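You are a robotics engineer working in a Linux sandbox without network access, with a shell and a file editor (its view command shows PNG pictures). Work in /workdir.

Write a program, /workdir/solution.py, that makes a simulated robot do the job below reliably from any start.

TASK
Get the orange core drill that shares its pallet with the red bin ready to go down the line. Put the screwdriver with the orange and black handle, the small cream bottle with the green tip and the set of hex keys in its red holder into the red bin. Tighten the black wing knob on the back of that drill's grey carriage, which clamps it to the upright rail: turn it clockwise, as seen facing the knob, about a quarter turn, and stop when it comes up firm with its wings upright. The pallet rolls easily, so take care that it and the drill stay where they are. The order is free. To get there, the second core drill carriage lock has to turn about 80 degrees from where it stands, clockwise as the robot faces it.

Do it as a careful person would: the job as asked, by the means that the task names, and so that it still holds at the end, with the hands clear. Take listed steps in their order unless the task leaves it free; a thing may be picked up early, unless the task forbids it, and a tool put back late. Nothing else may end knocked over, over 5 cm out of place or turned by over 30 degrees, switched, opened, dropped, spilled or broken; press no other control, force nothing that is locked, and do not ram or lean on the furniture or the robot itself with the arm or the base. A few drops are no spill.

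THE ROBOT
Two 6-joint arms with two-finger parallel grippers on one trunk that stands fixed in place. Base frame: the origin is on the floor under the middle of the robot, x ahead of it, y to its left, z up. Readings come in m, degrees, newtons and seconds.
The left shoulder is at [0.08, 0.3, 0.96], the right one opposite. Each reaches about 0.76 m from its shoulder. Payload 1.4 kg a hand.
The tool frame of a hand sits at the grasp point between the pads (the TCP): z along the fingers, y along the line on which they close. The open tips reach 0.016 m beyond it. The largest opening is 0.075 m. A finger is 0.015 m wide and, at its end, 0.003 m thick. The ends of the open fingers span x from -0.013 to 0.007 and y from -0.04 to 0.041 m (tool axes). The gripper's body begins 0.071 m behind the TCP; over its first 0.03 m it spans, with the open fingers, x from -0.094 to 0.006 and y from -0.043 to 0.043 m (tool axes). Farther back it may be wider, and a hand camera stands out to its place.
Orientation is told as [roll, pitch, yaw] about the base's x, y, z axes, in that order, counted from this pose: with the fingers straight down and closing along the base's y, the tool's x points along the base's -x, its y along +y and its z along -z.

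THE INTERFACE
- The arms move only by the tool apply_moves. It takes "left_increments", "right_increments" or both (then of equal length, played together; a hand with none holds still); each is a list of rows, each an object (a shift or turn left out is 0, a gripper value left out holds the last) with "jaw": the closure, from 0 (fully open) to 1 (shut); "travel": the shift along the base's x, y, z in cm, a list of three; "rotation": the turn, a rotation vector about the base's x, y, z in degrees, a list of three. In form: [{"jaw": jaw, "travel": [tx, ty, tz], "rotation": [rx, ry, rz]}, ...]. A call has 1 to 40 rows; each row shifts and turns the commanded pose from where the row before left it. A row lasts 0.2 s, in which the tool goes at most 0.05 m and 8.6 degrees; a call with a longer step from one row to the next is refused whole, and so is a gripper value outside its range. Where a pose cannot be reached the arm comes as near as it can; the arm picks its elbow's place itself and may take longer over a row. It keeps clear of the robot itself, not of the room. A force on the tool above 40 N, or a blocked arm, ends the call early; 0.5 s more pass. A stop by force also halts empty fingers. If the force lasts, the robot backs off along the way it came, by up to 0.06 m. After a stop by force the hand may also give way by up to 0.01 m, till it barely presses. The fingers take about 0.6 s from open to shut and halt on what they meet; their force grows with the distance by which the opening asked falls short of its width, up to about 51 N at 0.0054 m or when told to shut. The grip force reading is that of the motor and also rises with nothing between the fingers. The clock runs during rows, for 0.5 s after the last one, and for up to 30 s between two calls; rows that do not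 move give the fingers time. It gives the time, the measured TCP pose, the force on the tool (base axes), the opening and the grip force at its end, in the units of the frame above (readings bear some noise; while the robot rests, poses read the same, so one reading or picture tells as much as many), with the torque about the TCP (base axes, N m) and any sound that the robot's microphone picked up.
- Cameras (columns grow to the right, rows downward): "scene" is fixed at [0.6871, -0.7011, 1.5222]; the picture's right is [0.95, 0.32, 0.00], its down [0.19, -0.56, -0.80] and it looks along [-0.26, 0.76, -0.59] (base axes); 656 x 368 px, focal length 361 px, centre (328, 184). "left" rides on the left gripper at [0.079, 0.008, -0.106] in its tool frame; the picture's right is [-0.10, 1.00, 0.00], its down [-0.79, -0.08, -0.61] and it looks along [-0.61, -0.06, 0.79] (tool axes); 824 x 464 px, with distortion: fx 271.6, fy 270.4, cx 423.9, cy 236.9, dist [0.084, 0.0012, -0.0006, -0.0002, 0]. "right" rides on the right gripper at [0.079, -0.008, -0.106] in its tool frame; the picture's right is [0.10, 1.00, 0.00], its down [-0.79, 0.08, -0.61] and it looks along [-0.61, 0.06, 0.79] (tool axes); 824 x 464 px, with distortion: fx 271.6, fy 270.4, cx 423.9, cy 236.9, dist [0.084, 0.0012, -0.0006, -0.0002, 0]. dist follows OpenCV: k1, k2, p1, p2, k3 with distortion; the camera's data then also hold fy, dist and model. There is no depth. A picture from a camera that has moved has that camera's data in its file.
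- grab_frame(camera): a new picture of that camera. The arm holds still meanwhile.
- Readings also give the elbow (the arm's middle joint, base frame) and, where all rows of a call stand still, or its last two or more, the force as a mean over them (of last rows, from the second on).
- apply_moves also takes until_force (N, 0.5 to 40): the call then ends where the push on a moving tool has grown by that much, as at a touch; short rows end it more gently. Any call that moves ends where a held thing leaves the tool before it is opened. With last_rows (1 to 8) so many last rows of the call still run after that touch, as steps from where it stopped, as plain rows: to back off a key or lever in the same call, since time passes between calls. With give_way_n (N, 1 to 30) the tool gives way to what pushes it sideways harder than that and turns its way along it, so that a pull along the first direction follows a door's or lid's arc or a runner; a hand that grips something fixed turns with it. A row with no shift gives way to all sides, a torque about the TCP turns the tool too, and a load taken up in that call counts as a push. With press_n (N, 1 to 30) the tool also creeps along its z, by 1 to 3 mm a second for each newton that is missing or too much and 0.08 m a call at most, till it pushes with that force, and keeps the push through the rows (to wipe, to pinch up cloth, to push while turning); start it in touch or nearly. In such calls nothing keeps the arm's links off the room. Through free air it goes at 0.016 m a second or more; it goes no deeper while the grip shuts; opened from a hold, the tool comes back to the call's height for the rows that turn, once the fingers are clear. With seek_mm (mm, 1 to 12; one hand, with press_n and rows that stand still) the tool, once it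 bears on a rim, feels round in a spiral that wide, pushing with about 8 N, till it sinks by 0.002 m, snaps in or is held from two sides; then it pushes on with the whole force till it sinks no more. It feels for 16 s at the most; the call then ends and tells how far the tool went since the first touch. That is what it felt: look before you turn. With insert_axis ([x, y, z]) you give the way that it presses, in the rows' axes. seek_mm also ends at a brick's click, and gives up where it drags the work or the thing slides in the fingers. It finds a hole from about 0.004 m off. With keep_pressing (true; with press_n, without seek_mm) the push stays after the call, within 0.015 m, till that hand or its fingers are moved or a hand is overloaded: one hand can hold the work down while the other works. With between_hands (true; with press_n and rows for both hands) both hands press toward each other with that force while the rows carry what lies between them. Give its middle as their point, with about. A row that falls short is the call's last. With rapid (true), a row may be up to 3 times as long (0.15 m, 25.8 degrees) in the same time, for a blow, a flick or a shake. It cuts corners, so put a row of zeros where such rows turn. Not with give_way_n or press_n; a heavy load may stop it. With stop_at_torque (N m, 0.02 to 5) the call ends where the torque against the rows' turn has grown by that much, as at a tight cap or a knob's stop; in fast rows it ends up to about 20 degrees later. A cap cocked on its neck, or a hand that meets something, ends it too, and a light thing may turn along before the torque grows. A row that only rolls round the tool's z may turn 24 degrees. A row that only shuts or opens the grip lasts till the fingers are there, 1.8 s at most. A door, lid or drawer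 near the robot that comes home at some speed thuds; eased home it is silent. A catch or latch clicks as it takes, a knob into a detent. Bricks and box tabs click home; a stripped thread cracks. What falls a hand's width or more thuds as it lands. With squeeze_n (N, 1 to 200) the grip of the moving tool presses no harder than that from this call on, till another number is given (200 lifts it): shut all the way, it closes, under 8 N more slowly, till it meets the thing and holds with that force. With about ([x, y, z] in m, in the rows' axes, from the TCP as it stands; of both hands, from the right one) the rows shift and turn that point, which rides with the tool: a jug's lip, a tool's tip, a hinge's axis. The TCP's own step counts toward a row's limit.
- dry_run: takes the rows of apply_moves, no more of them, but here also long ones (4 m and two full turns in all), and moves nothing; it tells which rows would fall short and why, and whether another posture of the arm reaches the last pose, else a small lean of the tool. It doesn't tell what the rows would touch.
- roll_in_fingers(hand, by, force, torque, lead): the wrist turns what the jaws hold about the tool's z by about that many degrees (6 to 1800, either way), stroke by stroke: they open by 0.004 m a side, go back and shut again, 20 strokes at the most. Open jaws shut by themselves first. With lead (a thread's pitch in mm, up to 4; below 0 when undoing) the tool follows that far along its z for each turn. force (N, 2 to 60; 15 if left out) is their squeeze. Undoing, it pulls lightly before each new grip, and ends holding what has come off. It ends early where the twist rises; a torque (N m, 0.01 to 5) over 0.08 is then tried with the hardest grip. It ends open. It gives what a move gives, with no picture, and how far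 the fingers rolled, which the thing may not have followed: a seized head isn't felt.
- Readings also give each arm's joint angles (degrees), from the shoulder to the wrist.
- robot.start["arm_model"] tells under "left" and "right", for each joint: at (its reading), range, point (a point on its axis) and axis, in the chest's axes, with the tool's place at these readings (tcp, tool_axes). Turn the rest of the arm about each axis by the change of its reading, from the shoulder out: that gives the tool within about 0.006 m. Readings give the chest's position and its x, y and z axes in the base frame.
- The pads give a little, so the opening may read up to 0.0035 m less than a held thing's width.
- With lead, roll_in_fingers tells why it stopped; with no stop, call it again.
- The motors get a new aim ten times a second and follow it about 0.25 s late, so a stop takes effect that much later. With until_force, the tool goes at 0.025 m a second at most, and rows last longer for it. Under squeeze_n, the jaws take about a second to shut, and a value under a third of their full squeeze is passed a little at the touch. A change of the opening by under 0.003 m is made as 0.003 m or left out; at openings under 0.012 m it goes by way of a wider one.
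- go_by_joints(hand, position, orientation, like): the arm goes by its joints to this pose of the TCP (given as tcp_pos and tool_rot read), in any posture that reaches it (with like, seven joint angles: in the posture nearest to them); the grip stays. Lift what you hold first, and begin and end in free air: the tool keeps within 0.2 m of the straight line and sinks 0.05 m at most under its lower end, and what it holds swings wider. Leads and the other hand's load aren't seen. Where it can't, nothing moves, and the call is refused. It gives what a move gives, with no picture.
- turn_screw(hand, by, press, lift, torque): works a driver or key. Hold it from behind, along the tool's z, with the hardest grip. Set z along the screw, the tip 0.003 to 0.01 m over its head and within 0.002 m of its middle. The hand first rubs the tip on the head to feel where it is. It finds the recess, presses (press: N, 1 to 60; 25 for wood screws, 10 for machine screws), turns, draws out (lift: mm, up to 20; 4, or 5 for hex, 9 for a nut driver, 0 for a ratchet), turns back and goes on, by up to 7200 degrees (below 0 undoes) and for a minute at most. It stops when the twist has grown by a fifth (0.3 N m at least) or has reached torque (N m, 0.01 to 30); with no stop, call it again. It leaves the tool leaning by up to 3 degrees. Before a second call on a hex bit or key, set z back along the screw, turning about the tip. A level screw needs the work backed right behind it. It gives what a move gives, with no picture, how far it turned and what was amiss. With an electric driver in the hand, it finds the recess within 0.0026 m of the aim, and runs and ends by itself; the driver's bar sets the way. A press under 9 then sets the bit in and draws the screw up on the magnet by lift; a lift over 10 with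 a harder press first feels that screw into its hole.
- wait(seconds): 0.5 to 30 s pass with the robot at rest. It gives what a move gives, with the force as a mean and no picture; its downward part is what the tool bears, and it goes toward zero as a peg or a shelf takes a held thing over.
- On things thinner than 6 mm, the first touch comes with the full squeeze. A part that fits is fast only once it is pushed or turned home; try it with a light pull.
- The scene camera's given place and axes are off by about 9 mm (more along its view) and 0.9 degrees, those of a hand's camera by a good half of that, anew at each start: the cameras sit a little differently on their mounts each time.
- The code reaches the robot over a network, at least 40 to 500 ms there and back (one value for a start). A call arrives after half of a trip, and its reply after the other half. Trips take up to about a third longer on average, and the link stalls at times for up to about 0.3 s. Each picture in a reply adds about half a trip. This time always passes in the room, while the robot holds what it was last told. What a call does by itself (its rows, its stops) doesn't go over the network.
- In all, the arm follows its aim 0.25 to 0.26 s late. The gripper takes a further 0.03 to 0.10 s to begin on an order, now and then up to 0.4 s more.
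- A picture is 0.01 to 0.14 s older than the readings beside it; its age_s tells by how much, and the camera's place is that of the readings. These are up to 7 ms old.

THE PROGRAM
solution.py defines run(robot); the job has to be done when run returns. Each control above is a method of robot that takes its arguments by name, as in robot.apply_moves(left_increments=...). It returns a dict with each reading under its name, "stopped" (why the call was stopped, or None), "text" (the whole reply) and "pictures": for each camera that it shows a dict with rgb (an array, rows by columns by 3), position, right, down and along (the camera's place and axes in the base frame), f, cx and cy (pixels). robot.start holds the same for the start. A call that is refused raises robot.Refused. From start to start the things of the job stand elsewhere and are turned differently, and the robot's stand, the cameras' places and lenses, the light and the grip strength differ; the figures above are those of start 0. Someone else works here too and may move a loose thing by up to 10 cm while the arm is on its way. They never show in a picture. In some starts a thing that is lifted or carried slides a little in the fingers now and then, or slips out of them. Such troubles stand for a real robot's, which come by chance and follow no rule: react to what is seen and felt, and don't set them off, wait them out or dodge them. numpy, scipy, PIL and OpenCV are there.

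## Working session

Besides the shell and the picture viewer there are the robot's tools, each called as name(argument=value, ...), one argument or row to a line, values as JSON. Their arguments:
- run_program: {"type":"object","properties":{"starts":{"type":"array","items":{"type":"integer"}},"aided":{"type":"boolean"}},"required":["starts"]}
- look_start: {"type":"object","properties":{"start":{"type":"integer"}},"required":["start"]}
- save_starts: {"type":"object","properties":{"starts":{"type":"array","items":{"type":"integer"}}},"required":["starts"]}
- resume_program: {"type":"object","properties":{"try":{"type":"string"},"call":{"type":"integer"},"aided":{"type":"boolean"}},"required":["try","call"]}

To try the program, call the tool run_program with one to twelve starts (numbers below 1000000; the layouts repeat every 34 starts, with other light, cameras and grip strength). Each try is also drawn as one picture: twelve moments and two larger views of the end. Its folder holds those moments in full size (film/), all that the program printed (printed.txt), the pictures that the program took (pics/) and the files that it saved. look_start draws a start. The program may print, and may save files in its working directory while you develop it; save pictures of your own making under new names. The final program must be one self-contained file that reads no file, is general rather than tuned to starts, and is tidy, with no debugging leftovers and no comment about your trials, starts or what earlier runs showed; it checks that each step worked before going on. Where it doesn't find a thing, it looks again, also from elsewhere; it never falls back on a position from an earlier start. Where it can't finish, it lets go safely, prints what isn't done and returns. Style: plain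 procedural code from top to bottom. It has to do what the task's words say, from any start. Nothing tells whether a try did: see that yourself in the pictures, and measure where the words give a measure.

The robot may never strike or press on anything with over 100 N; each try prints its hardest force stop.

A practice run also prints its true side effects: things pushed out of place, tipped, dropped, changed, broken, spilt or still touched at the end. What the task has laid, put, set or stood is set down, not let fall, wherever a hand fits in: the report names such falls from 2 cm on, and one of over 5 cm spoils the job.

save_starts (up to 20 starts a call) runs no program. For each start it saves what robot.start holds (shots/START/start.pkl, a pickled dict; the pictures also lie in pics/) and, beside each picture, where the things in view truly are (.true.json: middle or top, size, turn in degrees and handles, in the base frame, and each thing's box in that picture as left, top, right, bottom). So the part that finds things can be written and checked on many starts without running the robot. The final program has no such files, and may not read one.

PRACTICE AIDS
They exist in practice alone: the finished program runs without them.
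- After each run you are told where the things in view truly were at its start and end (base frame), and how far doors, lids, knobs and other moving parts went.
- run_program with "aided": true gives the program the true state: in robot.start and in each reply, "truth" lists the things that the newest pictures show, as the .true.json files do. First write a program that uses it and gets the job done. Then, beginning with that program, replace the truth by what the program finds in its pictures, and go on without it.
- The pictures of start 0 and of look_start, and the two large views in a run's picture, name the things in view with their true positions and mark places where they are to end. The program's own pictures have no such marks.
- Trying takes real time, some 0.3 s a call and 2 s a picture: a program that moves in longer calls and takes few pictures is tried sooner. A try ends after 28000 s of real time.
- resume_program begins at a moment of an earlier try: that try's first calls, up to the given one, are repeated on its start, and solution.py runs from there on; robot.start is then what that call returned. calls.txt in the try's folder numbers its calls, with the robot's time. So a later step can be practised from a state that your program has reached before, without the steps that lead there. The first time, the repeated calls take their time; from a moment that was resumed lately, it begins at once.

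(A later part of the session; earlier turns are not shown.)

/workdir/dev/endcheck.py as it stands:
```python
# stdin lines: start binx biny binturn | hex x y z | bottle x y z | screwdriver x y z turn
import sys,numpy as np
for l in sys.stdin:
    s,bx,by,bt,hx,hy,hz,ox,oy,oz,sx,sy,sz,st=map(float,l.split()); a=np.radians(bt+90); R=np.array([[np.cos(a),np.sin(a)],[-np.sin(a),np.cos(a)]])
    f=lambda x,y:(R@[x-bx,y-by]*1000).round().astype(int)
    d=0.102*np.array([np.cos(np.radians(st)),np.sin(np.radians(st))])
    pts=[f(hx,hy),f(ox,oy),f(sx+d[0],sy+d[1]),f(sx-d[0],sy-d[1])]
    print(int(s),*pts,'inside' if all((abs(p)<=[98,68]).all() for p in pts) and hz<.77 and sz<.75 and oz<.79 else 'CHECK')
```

View /workdir/out/c.png

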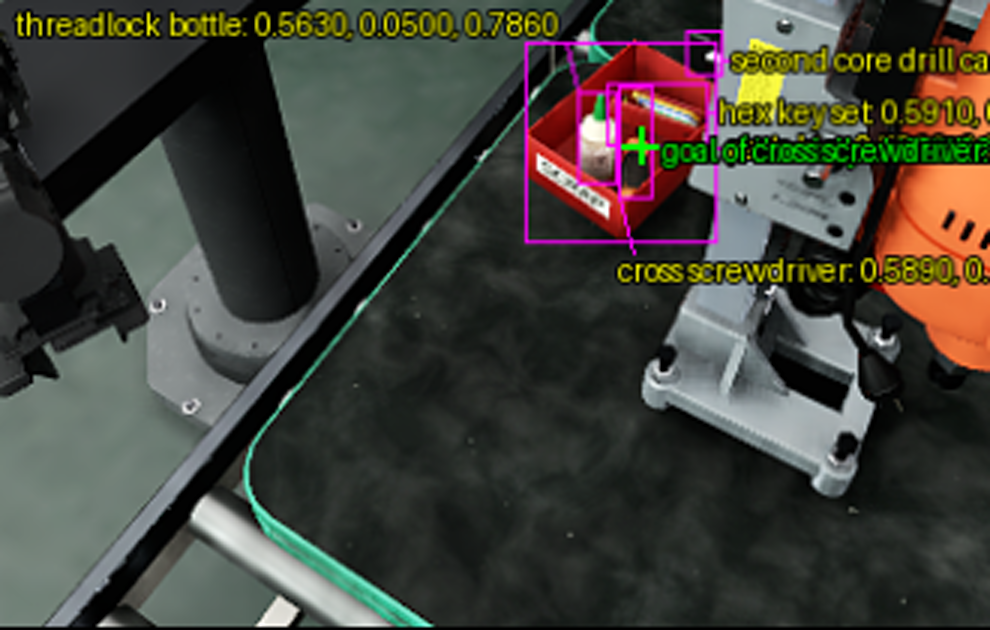

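run_program(
  starts=[2018,2019,2020,2021,2022,2023,2024,2025,2026,2027,2028,2029],
)

```text
start 2018: the program ran to its end; ended at 275 s after 114 calls; force stops 0; side effects: none; picture: runs/026_start2018/film.png
truly, at the start (base frame, m): hex key set middle [0.493, -0.073, 0.734], turned 34.0 degrees; parts bin middle [0.534, 0.145, 0.755], turned 154.0 degrees; threadlock bottle middle [0.607, -0.07, 0.782], turned -179.0 degrees; cross screwdriver middle [0.655, -0.241, 0.735], turned 11.0 degrees; second core drill carriage lock middle [0.704, -0.042, 1.094], turned to 90.0 degrees (shut 0.0, open 180.0)
truly, at the end (base frame, m): hex key set middle [0.55, 0.103, 0.738], turned 57.0 degrees; parts bin middle [0.535, 0.146, 0.755], turned 154.0 degrees; threadlock bottle middle [0.544, 0.19, 0.786], turned -174.0 degrees; cross screwdriver middle [0.541, 0.151, 0.739], turned 34.0 degrees; second core drill carriage lock middle [0.704, -0.041, 1.093], turned to 180.0 degrees (shut 0.0, open 180.0); third core drill carriage lock middle [0.734, 0.619, 1.09], turned to 0.0 degrees (shut 0.0, open 180.0)
truly, parts that move: second core drill carriage lock turns from 0 (shut) to 180 (open) degrees: 90 at the start, 90 to 180 on the way, 180 at the end; second core drill feed shaft turns from 0 (shut) to 360 (open) degrees: 1.3 at the start, 1.3 to 2.6 on the way, 2.6 at the end; second core drill switch turns from -25 (shut) to 25 (open) degrees: -25 at the start, -25 to -25 on the way, -25 at the end; second core drill carriage slides from 0 (shut) to 256 (open) mm: -0.3 at the start, -0.6 to -0.3 on the way, -0.6 at the end; second core drill water valve turns from 0 (shut) to 80 (open) degrees: 0 at the start, 0 to 0.1 on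 the way, 0.1 at the end; second pallet turntable turns from 0 (shut) to 360 (open) degrees: -0 at the start, -0.2 to -0 on the way, -0.2 at the end; conveyor roller turns from 0 (shut) to 360 (open) degrees: -0 at the start, -0 to 0.7 on the way, 0.7 at the end; conveyor roller turns from 0 (shut) to 360 (open) degrees: -0 at the start, -0 to 0.7 on the way, 0.7 at the end

start 2019: the program ran to its end; ended at 236 s after 115 calls; force stops 0; side effects: none; picture: runs/026_start2019/film.png
truly, at the start (base frame, m): hex key set middle [0.431, -0.068, 0.734], turned 13.0 degrees; parts bin middle [0.504, 0.068, 0.755], turned -101.0 degrees; threadlock bottle middle [0.458, -0.261, 0.782], turned -142.0 degrees; cross screwdriver middle [0.556, -0.244, 0.735], turned 71.0 degrees; second core drill carriage lock middle [0.654, -0.092, 1.094], turned to 90.0 degrees (shut 0.0, open 180.0); core drill middle [0.77, -0.09, 1.13], turned 1.0 degrees; conveyor roller middle [0.745, 0.312, 0.637], turned to -0.0 degrees (shut 0.0, open 360.0); conveyor roller middle [0.745, -0.315, 0.637], turned to -0.0 degrees (shut 0.0, open 360.0); second pallet turntable middle [0.745, -0.11, 0.708], turned to -0.0 degrees (shut 0.0, open 360.0); conveyor roller middle [0.745, -0.19, 0.637], turned to -0.0 degrees (shut 0.0, open 360.0); conveyor roller middle [0.745, 0.185, 0.637], turned to -0.0 degrees (shut 0.0, open 360.0); conveyor roller middle [0.745, 0.437, 0.637], turned to -0.0 degrees (shut 0.0, open 360.0); conveyor roller middle [0.745, -0.44, 0.637], turned to 0.0 degrees (shut 0.0, open 360.0)
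truly, at the end (base frame, m): hex key set middle [0.536, 0.067, 0.747], turned 46.0 degrees; parts bin middle [0.504, 0.069, 0.755], turned -101.0 degrees; threadlock bottle middle [0.455, 0.066, 0.786], turned 2.0 degrees; cross screwdriver middle [0.502, 0.068, 0.739], turned -43.0 degrees; second core drill carriage lock middle [0.654, -0.091, 1.093], turned to 180.0 degrees (shut 0.0, open 180.0); core drill middle [0.8, 0.565, 1.13], turned -2.0 degrees; third pallet turntable middle [0.745, 0.552, 0.708], turned to -0.0 degrees (shut 0.0, open 360.0)
truly, parts that move: second core drill carriage lock turns from 0 (shut) to 180 (open) degrees: 90 at the start, 90 to 180 on the way, 180 at the end; conveyor roller turns from 0 (shut) to 360 (open) degrees: -0 at the start, -0 to -0 on the way, -0 at the end; conveyor roller turns from 0 (shut) to 360 (open) degrees: -0 at the start, -0 to 1.8 on the way, 1.8 at the end; second pallet turntable turns from 0 (shut) to 360 (open) degrees: -0 at the start, -0.1 to -0 on the way, -0.1 at the end; conveyor roller turns from 0 (shut) to 360 (open) degrees: -0 at the start, -0 to 1.8 on the way, 1.8 at the end; conveyor roller turns from 0 (shut) to 360 (open) degrees: -0 at the start, -0 to 1.8 on the way, 1.8 at the end; conveyor roller turns from 0 (shut) to 360 (open) degrees: -0 at the start, -0 to -0 on the way, -0 at the end; conveyor roller turns from 0 (shut) to 360 (open) degrees: 0 at the start, 0 to 0 on the way, 0 at the end

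start 2020: the program ran to its end; ended at 310 s after 144 calls; force stops 0; side effects: none; picture: runs/026_start2020/film.png
truly, at the start (base frame, m): hex key set middle [0.495, 0.052, 0.734], turned 154.0 degrees; parts bin middle [0.524, 0.19, 0.755], turned 90.0 degrees; threadlock bottle middle [0.512, -0.036, 0.782], turned -130.0 degrees; cross screwdriver middle [0.434, -0.149, 0.735], turned 36.0 degrees; second core drill carriage lock middle [0.604, 0.008, 1.094], turned to 90.0 degrees (shut 0.0, open 180.0); conveyor roller middle [0.695, -0.34, 0.637], turned to 0.0 degrees (shut 0.0, open 360.0); conveyor roller middle [0.695, 0.285, 0.637], turned to -0.0 degrees (shut 0.0, open 360.0); conveyor roller middle [0.695, -0.215, 0.637], turned to -0.0 degrees (shut 0.0, open 360.0); conveyor roller middle [0.695, 0.412, 0.637], turned to -0.0 degrees (shut 0.0, open 360.0); conveyor roller middle [0.695, 0.16, 0.637], turned to -0.0 degrees (shut 0.0, open 360.0); conveyor roller middle [0.695, -0.465, 0.637], turned to 0.0 degrees (shut 0.0, open 360.0); core drill middle [0.72, 0.01, 1.13], turned 1.0 degrees; conveyor roller middle [0.695, -0.09, 0.637], turned to -0.0 degrees (shut 0.0, open 360.0)
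truly, at the end (base frame, m): hex key set middle [0.479, 0.192, 0.746], turned 61.0 degrees; parts bin middle [0.524, 0.189, 0.755], turned 90.0 degrees; threadlock bottle middle [0.58, 0.201, 0.786], turned -173.0 degrees; cross screwdriver middle [0.523, 0.191, 0.739], turned 147.0 degrees; second core drill carriage lock middle [0.604, 0.007, 1.093], turned to 180.0 degrees (shut 0.0, open 180.0); conveyor roller middle [0.695, -0.465, 0.637], turned to 0.0 degrees (shut 0.0, open 360.0); third pallet turntable middle [0.695, 0.652, 0.708], turned to -0.0 degrees (shut 0.0, open 360.0); first core drill carriage lock middle [0.604, -0.795, 1.09], turned to 0.0 degrees (shut 0.0, open 180.0); conveyor roller middle [0.695, -0.34, 0.637], turned to 0.0 degrees (shut 0.0, open 360.0)
truly, parts that move: second core drill carriage lock turns from 0 (shut) to 180 (open) degrees: 90 at the start, 90 to 180 on the way, 180 at the end; conveyor roller turns from 0 (shut) to 360 (open) degrees: 0 at the start, 0 to 0 on the way, 0 at the end; conveyor roller turns from 0 (shut) to 360 (open) degrees: -0 at the start, -0 to -0 on the way, -0 at the end; conveyor roller turns from 0 (shut) to 360 (open) degrees: -0 at the start, -1.6 to -0 on the way, -1.5 at the end; conveyor roller turns from 0 (shut) to 360 (open) degrees: -0 at the start, -0 to -0 on the way, -0 at the end; conveyor roller turns from 0 (shut) to 360 (open) degrees: -0 at the start, -1.6 to -0 on the way, -1.6 at the end; conveyor roller turns from 0 (shut) to 360 (open) degrees: 0 at the start, 0 to 0 on the way, 0 at the end; conveyor roller turns from 0 (shut) to 360 (open) degrees: -0 at the start, -1.6 to -0 on the way, -1.6 at the end

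start 2021: the program ran to its end; ended at 261 s after 117 calls; force stops 0; side effects: none; picture: runs/026_start2021/film.png
truly, at the start (base frame, m): hex key set middle [0.57, -0.06, 0.734], turned 0.0 degrees; parts bin middle [0.543, 0.076, 0.755], turned -109.0 degrees; threadlock bottle middle [0.575, -0.118, 0.782], turned -41.0 degrees; cross screwdriver middle [0.588, -0.296, 0.735], turned 104.0 degrees; second core drill carriage lock middle [0.704, -0.092, 1.094], turned to 90.0 degrees (shut 0.0, open 180.0)
truly, at the end (base frame, m): hex key set middle [0.58, 0.063, 0.747], turned 58.0 degrees; parts bin middle [0.543, 0.076, 0.755], turned -109.0 degrees; threadlock bottle middle [0.494, 0.075, 0.786], turned 12.0 degrees; cross screwdriver middle [0.546, 0.075, 0.739], turned -53.0 degrees; second core drill carriage lock middle [0.704, -0.092, 1.093], turned to 180.0 degrees (shut 0.0, open 180.0)
truly, parts that move: second core drill carriage lock turns from 0 (shut) to 180 (open) degrees: 90 at the start, 90 to 180 on the way, 180 at the end; second core drill feed shaft turns from 0 (shut) to 360 (open) degrees: 1.3 at the start, 1.3 to 2.3 on the way, 2.3 at the end; second core drill switch turns from -25 (shut) to 25 (open) degrees: -25 at the start, -25 to -25 on the way, -25 at the end; second core drill carriage slides from 0 (shut) to 256 (open) mm: -0.3 at the start, -0.5 to -0.3 on the way, -0.5 at the end; conveyor roller turns from 0 (shut) to 360 (open) degrees: -0 at the start, -0 to -0 on the way, -0 at the end; second pallet turntable turns from 0 (shut) to 360 (open) degrees: -0 at the start, -0.1 to -0 on the way, -0 at the end; third core drill carriage lock turns from 0 (shut) to 180 (open) degrees: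 0 at the start, 0 to 0 on the way, 0 at the end; second core drill spindle turns from 0 (shut) to 360 (open) degrees: 0 at the start, 0 to 0 on the way, -0 at the end

start 2022: the program ran to its end; ended at 276 s after 121 calls; force stops 0; side effects: none; picture: runs/026_start2022/film.png
truly, at the start (base frame, m): hex key set middle [0.52, 0.04, 0.734], turned 0.0 degrees; parts bin middle [0.504, 0.193, 0.755], turned -58.0 degrees; threadlock bottle middle [0.568, -0.042, 0.782], turned 56.0 degrees; cross screwdriver middle [0.595, -0.219, 0.735], turned 27.0 degrees; second core drill carriage lock middle [0.654, 0.008, 1.094], turned to 90.0 degrees (shut 0.0, open 180.0); conveyor roller middle [0.745, -0.34, 0.637], turned to 0.0 degrees (shut 0.0, open 360.0); conveyor roller middle [0.745, 0.285, 0.637], turned to -0.0 degrees (shut 0.0, open 360.0); conveyor roller middle [0.745, -0.215, 0.637], turned to -0.0 degrees (shut 0.0, open 360.0); conveyor roller middle [0.745, 0.412, 0.637], turned to -0.0 degrees (shut 0.0, open 360.0); conveyor roller middle [0.745, 0.16, 0.637], turned to -0.0 degrees (shut 0.0, open 360.0)
truly, at the end (base frame, m): hex key set middle [0.548, 0.227, 0.745], turned -61.0 degrees; parts bin middle [0.504, 0.193, 0.755], turned -58.0 degrees; threadlock bottle middle [0.478, 0.153, 0.786], turned 1.0 degrees; cross screwdriver middle [0.508, 0.201, 0.739], turned 1.0 degrees; second core drill carriage lock middle [0.654, 0.008, 1.093], turned to 180.0 degrees (shut 0.0, open 180.0); third core drill carriage lock middle [0.684, 0.669, 1.09], turned to 0.0 degrees (shut 0.0, open 180.0); core drill middle [0.8, 0.665, 1.13], turned -2.0 degrees
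truly, parts that move: second core drill carriage lock turns from 0 (shut) to 180 (open) degrees: 90 at the start, 90 to 180 on the way, 180 at the end; conveyor roller turns from 0 (shut) to 360 (open) degrees: 0 at the start, 0 to 0 on the way, 0 at the end; conveyor roller turns from 0 (shut) to 360 (open) degrees: -0 at the start, -0 to -0 on the way, -0 at the end; conveyor roller turns from 0 (shut) to 360 (open) degrees: -0 at the start, -0 to -0 on the way, -0 at the end; conveyor roller turns from 0 (shut) to 360 (open) degrees: -0 at the start, -0 to -0 on the way, -0 at the end; conveyor roller turns from 0 (shut) to 360 (open) degrees: -0 at the start, -0.1 to -0 on the way, -0.1 at the end; second core drill feed shaft turns from 0 (shut) to 360 (open) degrees: 1.3 at the start, 1.3 to 2.4 on the way, 2.4 at the end; second core drill carriage slides from 0 (shut) to 256 (open) mm: -0.3 at the start, -0.6 to -0.3 on the way, -0.6 at the end

start 2023: the program ran to its end; ended at 442 s after 196 calls; force stops 0; side effects: none; picture: runs/026_start2023/film.png
truly, at the start (base frame, m): hex key set middle [0.603, -0.066, 0.734], turned -3.0 degrees; parts bin middle [0.657, 0.088, 0.755], turned 88.0 degrees; threadlock bottle middle [0.473, -0.123, 0.782], turned -73.0 degrees; cross screwdriver middle [0.55, -0.338, 0.735], turned -8.0 degrees; second core drill carriage lock middle [0.704, -0.092, 1.094], turned to 90.0 degrees (shut 0.0, open 180.0)
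truly, at the end (base frame, m): hex key set middle [0.736, 0.087, 0.758], turned -14.0 degrees; parts bin middle [0.723, 0.079, 0.755], turned 87.0 degrees; threadlock bottle middle [0.669, 0.061, 0.786], turned -2.0 degrees; cross screwdriver middle [0.728, 0.078, 0.739], turned -39.0 degrees; second core drill carriage lock middle [0.704, -0.092, 1.093], turned to 180.0 degrees (shut 0.0, open 180.0)
truly, parts that move: second core drill carriage lock turns from 0 (shut) to 180 (open) degrees: 90 at the start, 90 to 180 on the way, 180 at the end; second core drill feed shaft turns from 0 (shut) to 360 (open) degrees: 1.3 at the start, 1.3 to 2.3 on the way, 2.3 at the end; second core drill switch turns from -25 (shut) to 25 (open) degrees: -25 at the start, -25 to -25 on the way, -25 at the end; second core drill carriage slides from 0 (shut) to 256 (open) mm: -0.3 at the start, -0.6 to -0.3 on the way, -0.6 at the end; second pallet turntable turns from 0 (shut) to 360 (open) degrees: -0 at the start, -0.1 to -0 on the way, -0.1 at the end; conveyor roller turns from 0 (shut) to 360 (open) degrees: -0 at the start, -0 to 0.4 on the way, 0.4 at the end; conveyor roller turns from 0 (shut) to 360 (open) degrees: -0 at the start, -0 to 0.4 on the way, 0.4 at the end; third core drill carriage lock turns from 0 (shut) to 180 (open) degrees: 0 at the start, 0 to 0 on the way, 0 at the end
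Trying again: the place of the bin has changed.

start 2024: the program ran to its end; ended at 364 s after 142 calls; force stops 0; side effects: none; picture: runs/026_start2024/film.png
truly, at the start (base frame, m): hex key set middle [0.492, 0.047, 0.734], turned -151.0 degrees; parts bin middle [0.573, 0.207, 0.755], turned 108.0 degrees; threadlock bottle middle [0.57, -0.032, 0.782], turned 76.0 degrees; cross screwdriver middle [0.597, -0.21, 0.735], turned 11.0 degrees; second core drill carriage lock middle [0.654, 0.008, 1.094], turned to 90.0 degrees (shut 0.0, open 180.0); conveyor roller middle [0.745, 0.285, 0.637], turned to -0.0 degrees (shut 0.0, open 360.0); conveyor roller middle [0.745, -0.34, 0.637], turned to 0.0 degrees (shut 0.0, open 360.0); conveyor roller middle [0.745, -0.215, 0.637], turned to -0.0 degrees (shut 0.0, open 360.0); conveyor roller middle [0.745, 0.412, 0.637], turned to -0.0 degrees (shut 0.0, open 360.0); conveyor roller middle [0.745, 0.16, 0.637], turned to -0.0 degrees (shut 0.0, open 360.0)
truly, at the end (base frame, m): hex key set middle [0.539, 0.197, 0.747], turned 72.0 degrees; parts bin middle [0.573, 0.207, 0.755], turned 108.0 degrees; threadlock bottle middle [0.621, 0.24, 0.786], turned 42.0 degrees; cross screwdriver middle [0.572, 0.213, 0.739], turned 166.0 degrees; second core drill carriage lock middle [0.654, 0.008, 1.093], turned to 180.0 degrees (shut 0.0, open 180.0); core drill middle [0.8, 0.665, 1.13], turned -2.0 degrees
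truly, parts that move: second core drill carriage lock turns from 0 (shut) to 180 (open) degrees: 90 at the start, 90 to 180 on the way, 180 at the end; conveyor roller turns from 0 (shut) to 360 (open) degrees: -0 at the start, -0 to 0.2 on the way, 0.2 at the end; conveyor roller turns from 0 (shut) to 360 (open) degrees: 0 at the start, 0 to 0 on the way, 0 at the end; conveyor roller turns from 0 (shut) to 360 (open) degrees: -0 at the start, -0 to -0 on the way, -0 at the end; conveyor roller turns from 0 (shut) to 360 (open) degrees: -0 at the start, -0 to -0 on the way, -0 at the end; conveyor roller turns from 0 (shut) to 360 (open) degrees: -0 at the start, -0 to 0.2 on the way, 0.2 at the end; second core drill feed shaft turns from 0 (shut) to 360 (open) degrees: 1.3 at the start, 1.3 to 2.6 on the way, 2.6 at the end; second core drill carriage slides from 0 (shut) to 256 (open) mm: -0.3 at the start, -0.6 to -0.3 on the way, -0.6 at the end

start 2025: the program ran to its end; ended at 293 s after 137 calls; force stops 0; side effects: none; picture: runs/026_start2025/film.png
truly, at the start (base frame, m): hex key set middle [0.441, -0.116, 0.734], turned -57.0 degrees; parts bin middle [0.588, 0.131, 0.755], turned -95.0 degrees; threadlock bottle middle [0.622, -0.079, 0.782], turned 117.0 degrees; cross screwdriver middle [0.58, -0.225, 0.735], turned -101.0 degrees; second core drill carriage lock middle [0.654, -0.092, 1.094], turned to 90.0 degrees (shut 0.0, open 180.0); core drill middle [0.77, -0.09, 1.13], turned 1.0 degrees; conveyor roller middle [0.745, -0.315, 0.637], turned to -0.0 degrees (shut 0.0, open 360.0); conveyor roller middle [0.745, 0.312, 0.637], turned to -0.0 degrees (shut 0.0, open 360.0); second pallet turntable middle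 [0.745, -0.11, 0.708], turned to -0.0 degrees (shut 0.0, open 360.0); conveyor roller middle [0.745, -0.19, 0.637], turned to -0.0 degrees (shut 0.0, open 360.0); conveyor roller middle [0.745, 0.185, 0.637], turned to -0.0 degrees (shut 0.0, open 360.0); conveyor roller middle [0.745, -0.44, 0.637], turned to 0.0 degrees (shut 0.0, open 360.0); conveyor roller middle [0.745, 0.437, 0.637], turned to -0.0 degrees (shut 0.0, open 360.0); line pallet middle [0.745, -0.11, 0.672], turned 0.0 degrees
truly, at the end (base frame, m): hex key set middle [0.632, 0.13, 0.746], turned -58.0 degrees; parts bin middle [0.588, 0.131, 0.755], turned -95.0 degrees; threadlock bottle middle [0.559, 0.157, 0.786], turned 157.0 degrees; cross screwdriver middle [0.589, 0.13, 0.739], turned 28.0 degrees; second core drill carriage lock middle [0.654, -0.092, 1.093], turned to 180.0 degrees (shut 0.0, open 180.0); third core drill carriage lock middle [0.684, 0.569, 1.09], turned to 0.0 degrees (shut 0.0, open 180.0); core drill middle [0.8, 0.565, 1.13], turned -2.0 degrees; third pallet turntable middle [0.745, 0.552, 0.708], turned to -0.0 degrees (shut 0.0, open 360.0)
truly, parts that move: second core drill carriage lock turns from 0 (shut) to 180 (open) degrees: 90 at the start, 89.9 to 180 on the way, 180 at the end; conveyor roller turns from 0 (shut) to 360 (open) degrees: -0 at the start, -0 to 0.1 on the way, 0.1 at the end; conveyor roller turns from 0 (shut) to 360 (open) degrees: -0 at the start, -0 to -0 on the way, -0 at the end; second pallet turntable turns from 0 (shut) to 360 (open) degrees: -0 at the start, -0 to -0 on the way, -0 at the end; conveyor roller turns from 0 (shut) to 360 (open) degrees: -0 at the start, -0 to 0.1 on the way, 0.1 at the end; conveyor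 roller turns from 0 (shut) to 360 (open) degrees: -0 at the start, -0 to 0.1 on the way, 0.1 at the end; conveyor roller turns from 0 (shut) to 360 (open) degrees: 0 at the start, 0 to 0 on the way, 0 at the end; conveyor roller turns from 0 (shut) to 360 (open) degrees: -0 at the start, -0 to -0 on the way, -0 at the end

start 2026: the program ran to its end; ended at 291 s after 142 calls; force stops 0; side effects: none; picture: runs/026_start2026/film.png
truly, at the start (base frame, m): hex key set middle [0.435, 0.001, 0.734], turned -120.0 degrees; parts bin middle [0.522, 0.209, 0.755], turned 143.0 degrees; threadlock bottle middle [0.571, -0.03, 0.782], turned 96.0 degrees; cross screwdriver middle [0.472, -0.186, 0.735], turned -176.0 degrees; second core drill carriage lock middle [0.654, 0.008, 1.094], turned to 90.0 degrees (shut 0.0, open 180.0); conveyor roller middle [0.745, 0.285, 0.637], turned to -0.0 degrees (shut 0.0, open 360.0); conveyor roller middle [0.745, -0.34, 0.637], turned to 0.0 degrees (shut 0.0, open 360.0); conveyor roller middle [0.745, -0.215, 0.637], turned to -0.0 degrees (shut 0.0, open 360.0); conveyor roller middle [0.745, 0.412, 0.637], turned to -0.0 degrees (shut 0.0, open 360.0); conveyor roller middle [0.745, 0.16, 0.637], turned to -0.0 degrees (shut 0.0, open 360.0)
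truly, at the end (base frame, m): hex key set middle [0.557, 0.256, 0.744], turned -23.0 degrees; parts bin middle [0.522, 0.209, 0.755], turned 143.0 degrees; threadlock bottle middle [0.518, 0.157, 0.786], turned 75.0 degrees; cross screwdriver middle [0.527, 0.214, 0.739], turned 18.0 degrees; second core drill carriage lock middle [0.654, 0.008, 1.093], turned to 180.0 degrees (shut 0.0, open 180.0)
truly, parts that move: second core drill carriage lock turns from 0 (shut) to 180 (open) degrees: 90 at the start, 90 to 180 on the way, 180 at the end; conveyor roller turns from 0 (shut) to 360 (open) degrees: -0 at the start, -0 to 0.1 on the way, 0.1 at the end; conveyor roller turns from 0 (shut) to 360 (open) degrees: 0 at the start, 0 to 0 on the way, 0 at the end; conveyor roller turns from 0 (shut) to 360 (open) degrees: -0 at the start, -0 to 0.1 on the way, 0.1 at the end; conveyor roller turns from 0 (shut) to 360 (open) degrees: -0 at the start, -0 to -0 on the way, 0 at the end; conveyor roller turns from 0 (shut) to 360 (open) degrees: -0 at the start, -0 to -0 on the way, -0 at the end; second core drill feed shaft turns from 0 (shut) to 360 (open) degrees: 1.3 at the start, 1.3 to 2.3 on the way, 2.3 at the end; second core drill switch turns from -25 (shut) to 25 (open) degrees: -25 at the start, -25 to -25 on the way, -25 at the end

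start 2027: the program ran to its end; ended at 265 s after 114 calls; force stops 0; side effects: none; picture: runs/026_start2027/film.png
truly, at the start (base frame, m): hex key set middle [0.648, -0.006, 0.734], turned -44.0 degrees; parts bin middle [0.529, 0.184, 0.755], turned -53.0 degrees; threadlock bottle middle [0.534, -0.174, 0.782], turned 115.0 degrees; cross screwdriver middle [0.58, -0.1, 0.735], turned 0.0 degrees; second core drill carriage lock middle [0.704, 0.008, 1.094], turned to 90.0 degrees (shut 0.0, open 180.0)
truly, at the end (base frame, m): hex key set middle [0.565, 0.206, 0.746], turned -46.0 degrees; parts bin middle [0.529, 0.184, 0.755], turned -53.0 degrees; threadlock bottle middle [0.508, 0.131, 0.786], turned 94.0 degrees; cross screwdriver middle [0.536, 0.179, 0.739], turned 7.0 degrees; second core drill carriage lock middle [0.704, 0.008, 1.093], turned to 180.0 degrees (shut 0.0, open 180.0)
truly, parts that move: second core drill carriage lock turns from 0 (shut) to 180 (open) degrees: 90 at the start, 90 to 180 on the way, 180 at the end; second core drill feed shaft turns from 0 (shut) to 360 (open) degrees: 1.3 at the start, 1.3 to 2.4 on the way, 2.4 at the end; second core drill switch turns from -25 (shut) to 25 (open) degrees: -25 at the start, -25 to -25 on the way, -25 at the end; second core drill carriage slides from 0 (shut) to 256 (open) mm: -0.3 at the start, -0.6 to -0.3 on the way, -0.6 at the end; second pallet turntable turns from 0 (shut) to 360 (open) degrees: -0 at the start, -0 to -0 on the way, 0 at the end; conveyor roller turns from 0 (shut) to 360 (open) degrees: -0 at the start, -0 to -0 on the way, -0 at the end; second core drill water valve turns from 0 (shut) to 80 (open) degrees: 0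 at the start, 0 to 0.1 on the way, 0.1 at the end; second core drill spindle turns from 0 (shut) to 360 (open) degrees: 0 at the start, 0 to 0 on the way, 0 at the end

start 2028: the program ran to its end; ended at 440 s after 201 calls; force stops 0; side effects: none; picture: runs/026_start2028/film.png
truly, at the start (base frame, m): hex key set middle [0.449, 0.037, 0.734], turned -9.0 degrees; parts bin middle [0.488, 0.219, 0.755], turned -6.0 degrees; threadlock bottle middle [0.558, -0.038, 0.782], turned -180.0 degrees; cross screwdriver middle [0.525, -0.227, 0.735], turned 134.0 degrees; second core drill carriage lock middle [0.604, 0.008, 1.094], turned to 90.0 degrees (shut 0.0, open 180.0); conveyor roller middle [0.695, 0.285, 0.637], turned to -0.0 degrees (shut 0.0, open 360.0); conveyor roller middle [0.695, -0.34, 0.637], turned to 0.0 degrees (shut 0.0, open 360.0); conveyor roller middle [0.695, -0.215, 0.637], turned to -0.0 degrees (shut 0.0, open 360.0); conveyor roller middle [0.695, 0.412, 0.637], turned to -0.0 degrees (shut 0.0, open 360.0); conveyor roller middle [0.695, 0.16, 0.637], turned to -0.0 degrees (shut 0.0, open 360.0); conveyor roller middle [0.695, -0.465, 0.637], turned to 0.0 degrees (shut 0.0, open 360.0); core drill middle [0.72, 0.01, 1.13], turned 1.0 degrees; conveyor roller middle [0.695, -0.09, 0.637], turned to -0.0 degrees (shut 0.0, open 360.0)
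truly, at the end (base frame, m): hex key set middle [0.497, 0.267, 0.745], turned 5.0 degrees; parts bin middle [0.488, 0.219, 0.755], turned -6.0 degrees; threadlock bottle middle [0.513, 0.168, 0.786], turned 177.0 degrees; cross screwdriver middle [0.494, 0.218, 0.739], turned 51.0 degrees; second core drill carriage lock middle [0.604, 0.008, 1.093], turned to 180.0 degrees (shut 0.0, open 180.0); third core drill carriage lock middle [0.634, 0.669, 1.089], turned to 0.0 degrees (shut 0.0, open 180.0); core drill middle [0.75, 0.665, 1.13], turned -2.0 degrees; conveyor roller middle [0.695, -0.465, 0.637], turned to 0.0 degrees (shut 0.0, open 360.0); conveyor roller middle [0.695, 0.412, 0.637], turned to 0.0 degrees (shut 0.0, open 360.0); third pallet turntable middle [0.695, 0.652, 0.708], turned to 0.0 degrees (shut 0.0, open 360.0); conveyor roller middle [0.695, -0.34, 0.637], turned to 0.0 degrees (shut 0.0, open 360.0); conveyor roller middle [0.695, 0.537, 0.637], turned to 0.0 degrees (shut 0.0, open 360.0); third core drill feed shaft middle [0.742, 0.665, 1.084], turned to 5.9 degrees (shut 0.0, open 360.0)
truly, parts that move: second core drill carriage lock turns from 0 (shut) to 180 (open) degrees: 90 at the start, 90 to 180 on the way, 180 at the end; conveyor roller turns from 0 (shut) to 360 (open) degrees: -0 at the start, -0 to -0 on the way, -0 at the end; conveyor roller turns from 0 (shut) to 360 (open) degrees: 0 at the start, 0 to 0 on the way, 0 at the end; conveyor roller turns from 0 (shut) to 360 (open) degrees: -0 at the start, -0 to -0 on the way, -0 at the end; conveyor roller turns from 0 (shut) to 360 (open) degrees: -0 at the start, -0 to -0 on the way, 0 at the end; conveyor roller turns from 0 (shut) to 360 (open) degrees: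 -0 at the start, -0 to 0.1 on the way, -0 at the end; conveyor roller turns from 0 (shut) to 360 (open) degrees: 0 at the start, 0 to 0 on the way, 0 at the end; conveyor roller turns from 0 (shut) to 360 (open) degrees: -0 at the start, -0 to -0 on the way, -0 at the end
Trying again: the place of the hex keys has changed.
Trying again: the place of the bottle has changed.

start 2029: the program ran to its end; ended at 349 s after 147 calls; force stops 0; side effects: none; picture: runs/026_start2029/film.png
truly, at the start (base frame, m): hex key set middle [0.48, -0.038, 0.734], turned 18.0 degrees; parts bin middle [0.473, 0.135, 0.755], turned 177.0 degrees; threadlock bottle middle [0.586, -0.073, 0.782], turned 79.0 degrees; cross screwdriver middle [0.438, -0.193, 0.735], turned 66.0 degrees; second core drill carriage lock middle [0.604, -0.042, 1.094], turned to 90.0 degrees (shut 0.0, open 180.0); conveyor roller middle [0.695, -0.265, 0.637], turned to -0.0 degrees (shut 0.0, open 360.0); conveyor roller middle [0.695, 0.362, 0.637], turned to -0.0 degrees (shut 0.0, open 360.0); conveyor roller middle [0.695, 0.235, 0.637], turned to -0.0 degrees (shut 0.0, open 360.0); conveyor roller middle [0.695, -0.39, 0.637], turned to 0.0 degrees (shut 0.0, open 360.0); core drill middle [0.72, -0.04, 1.13], turned 1.0 degrees; conveyor roller middle [0.695, -0.14, 0.637], turned to -0.0 degrees (shut 0.0, open 360.0); second pallet turntable middle [0.695, -0.06, 0.708], turned to -0.0 degrees (shut 0.0, open 360.0); conveyor roller middle [0.695, 0.487, 0.637], turned to -0.0 degrees (shut 0.0, open 360.0); conveyor roller middle [0.695, 0.11, 0.637], turned to -0.0 degrees (shut 0.0, open 360.0); line pallet middle [0.695, -0.06, 0.672], turned 0.0 degrees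; conveyor roller middle [0.695, -0.515, 0.637], turned to 0.0 degrees (shut 0.0, open 360.0)
truly, at the end (base frame, m): hex key set middle [0.477, 0.172, 0.748], turned 34.0 degrees; parts bin middle [0.473, 0.135, 0.755], turned 177.0 degrees; threadlock bottle middle [0.458, 0.099, 0.786], turned 71.0 degrees; cross screwdriver middle [0.476, 0.141, 0.739], turned 120.0 degrees; second core drill carriage lock middle [0.604, -0.042, 1.093], turned to 180.0 degrees (shut 0.0, open 180.0); core drill middle [0.75, 0.615, 1.13], turned -2.0 degrees; third pallet turntable middle [0.695, 0.602, 0.708], turned to -0.0 degrees (shut 0.0, open 360.0); conveyor roller middle [0.695, -0.39, 0.637], turned to 0.0 degrees (shut 0.0, open 360.0); conveyor roller middle [0.695, 0.487, 0.637], turned to -0.0 degrees (shut 0.0, open 360.0); conveyor roller middle [0.695, -0.515, 0.637], turned to 0.0 degrees (shut 0.0, open 360.0); conveyor roller middle [0.695, 0.362, 0.637], turned to -0.0 degrees (shut 0.0, open 360.0)
truly, parts that move: second core drill carriage lock turns from 0 (shut) to 180 (open) degrees: 90 at the start, 90 to 180 on the way, 180 at the end; conveyor roller turns from 0 (shut) to 360 (open) degrees: -0 at the start, -0.2 to -0 on the way, -0.2 at the end; conveyor roller turns from 0 (shut) to 360 (open) degrees: -0 at the start, -0 to -0 on the way, -0 at the end; conveyor roller turns from 0 (shut) to 360 (open) degrees: -0 at the start, -0.2 to -0 on the way, -0.2 at the end; conveyor roller turns from 0 (shut) to 360 (open) degrees: 0 at the start, 0 to 0 on the way, 0 at the end; conveyor roller turns from 0 (shut) to 360 (open) degrees: -0 at the start, -0.2 to -0 on the way, -0.2 at the end; second pallet turntable turns from 0 (shut) to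 360 (open) degrees: -0 at the start, -0 to -0 on the way, 0 at the end; conveyor roller turns from 0 (shut) to 360 (open) degrees: -0 at the start, -0 to -0 on the way, -0 at the end
Trying again: the place of the screwdriver has changed.
```

```bash
cd /workdir; python dev/endcheck.py <<'E'
2018 .535 .146 154 .55 .103 .738 .544 .19 .786 .541 .151 .739 34
2019 .504 .069 -101 .536 .067 .747 .455 .066 .786 .502 .068 .739 -43
2020 .524 .189 90 .479 .192 .746 .58 .201 .786 .523 .191 .739 147
2021 .543 .076 -109 .58 .063 .747 .494 .075 .786 .546 .075 .739 -53
2022 .504 .193 -58 .548 .227 .745 .478 .153 .786 .508 .201 .739 1
2023 .723 .079 87 .736 .087 .758 .669 .061 .786 .728 .078 .739 -39
2024 .573 .207 108 .539 .197 .747 .621 .24 .786 .572 .213 .739 166
2025 .588 .131 -95 .632 .13 .746 .559 .157 .786 .589 .13 .739 28
2026 .522 .209 143 .557 .256 .744 .518 .157 .786 .527 .214 .739 18
2027 .529 .184 -53 .565 .206 .746 .508 .131 .786 .536 .179 .739 7
2028 .488 .219 -6 .497 .267 .745 .513 .168 .786 .494 .218 .739 51
2029 .473 .135 177 .477 .172 .748 .458 .099 .786 .476 .141 .739 120
E
sed -n '55,125p' runs/026_start2023/calls.txt | cut -c1-110 | grep -n "grab_frame" | head -30
```

```text
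2018 [32 32] [-43 -11] [-95  54] [ 81 -48] inside
2019 [32  4] [-48 -12] [ 85 -55] [-88  53] inside
2020 [45 -3] [-56 -12] [ 87 -58] [-85  54] inside
2021 [39  0] [-46 -17] [ 88 -57] [-81  57] inside
2022 [55  6] [-43 -20] [ 95 -48] [-80  57] inside
2023 [-13  -9] [53 21] [-88  61] [ 77 -59] inside
2024 [35 -1] [-56 -17] [ 86 -60] [-87  48] inside
2025 [44  3] [-31  23] [87 55] [-84 -56] inside
2026 [-59   0] [44 28] [-91  59] [ 77 -58] inside
2027 [42 -4] [-49 -30] [ 91 -59] [-86  43] inside
2028 [49 -4] [-48 -30] [ 85 -62] [-86  49] inside
2029 [-37   2] [ 37 -13] [-92 -53] [79 58] inside
1:55 117.9 s grab_frame
4:58 126.5 s grab_frame
6:60 129.6 s grab_frame
12:66 143.1 s grab_frame
22:76 157.7 s grab_frame
26:80 170.2 s grab_frame
28:82 173.6 s grab_frame
32:86 187.2 s grab_frame
34:88 190.3 s grab_frame
36:90 195.2 s grab_frame
38:92 201.9 s grab_frame
40:94 206.0 s grab_frame
44:98 217.8 s grab_frame
46:100 221.9 s grab_frame
48:102 226.0 s grab_frame
50:104 232.9 s grab_frame
52:106 237.6 s grab_frame
56:110 252.0 s grab_frame
58:112 255.8 s grab_frame
64:118 269.5 s grab_frame
```

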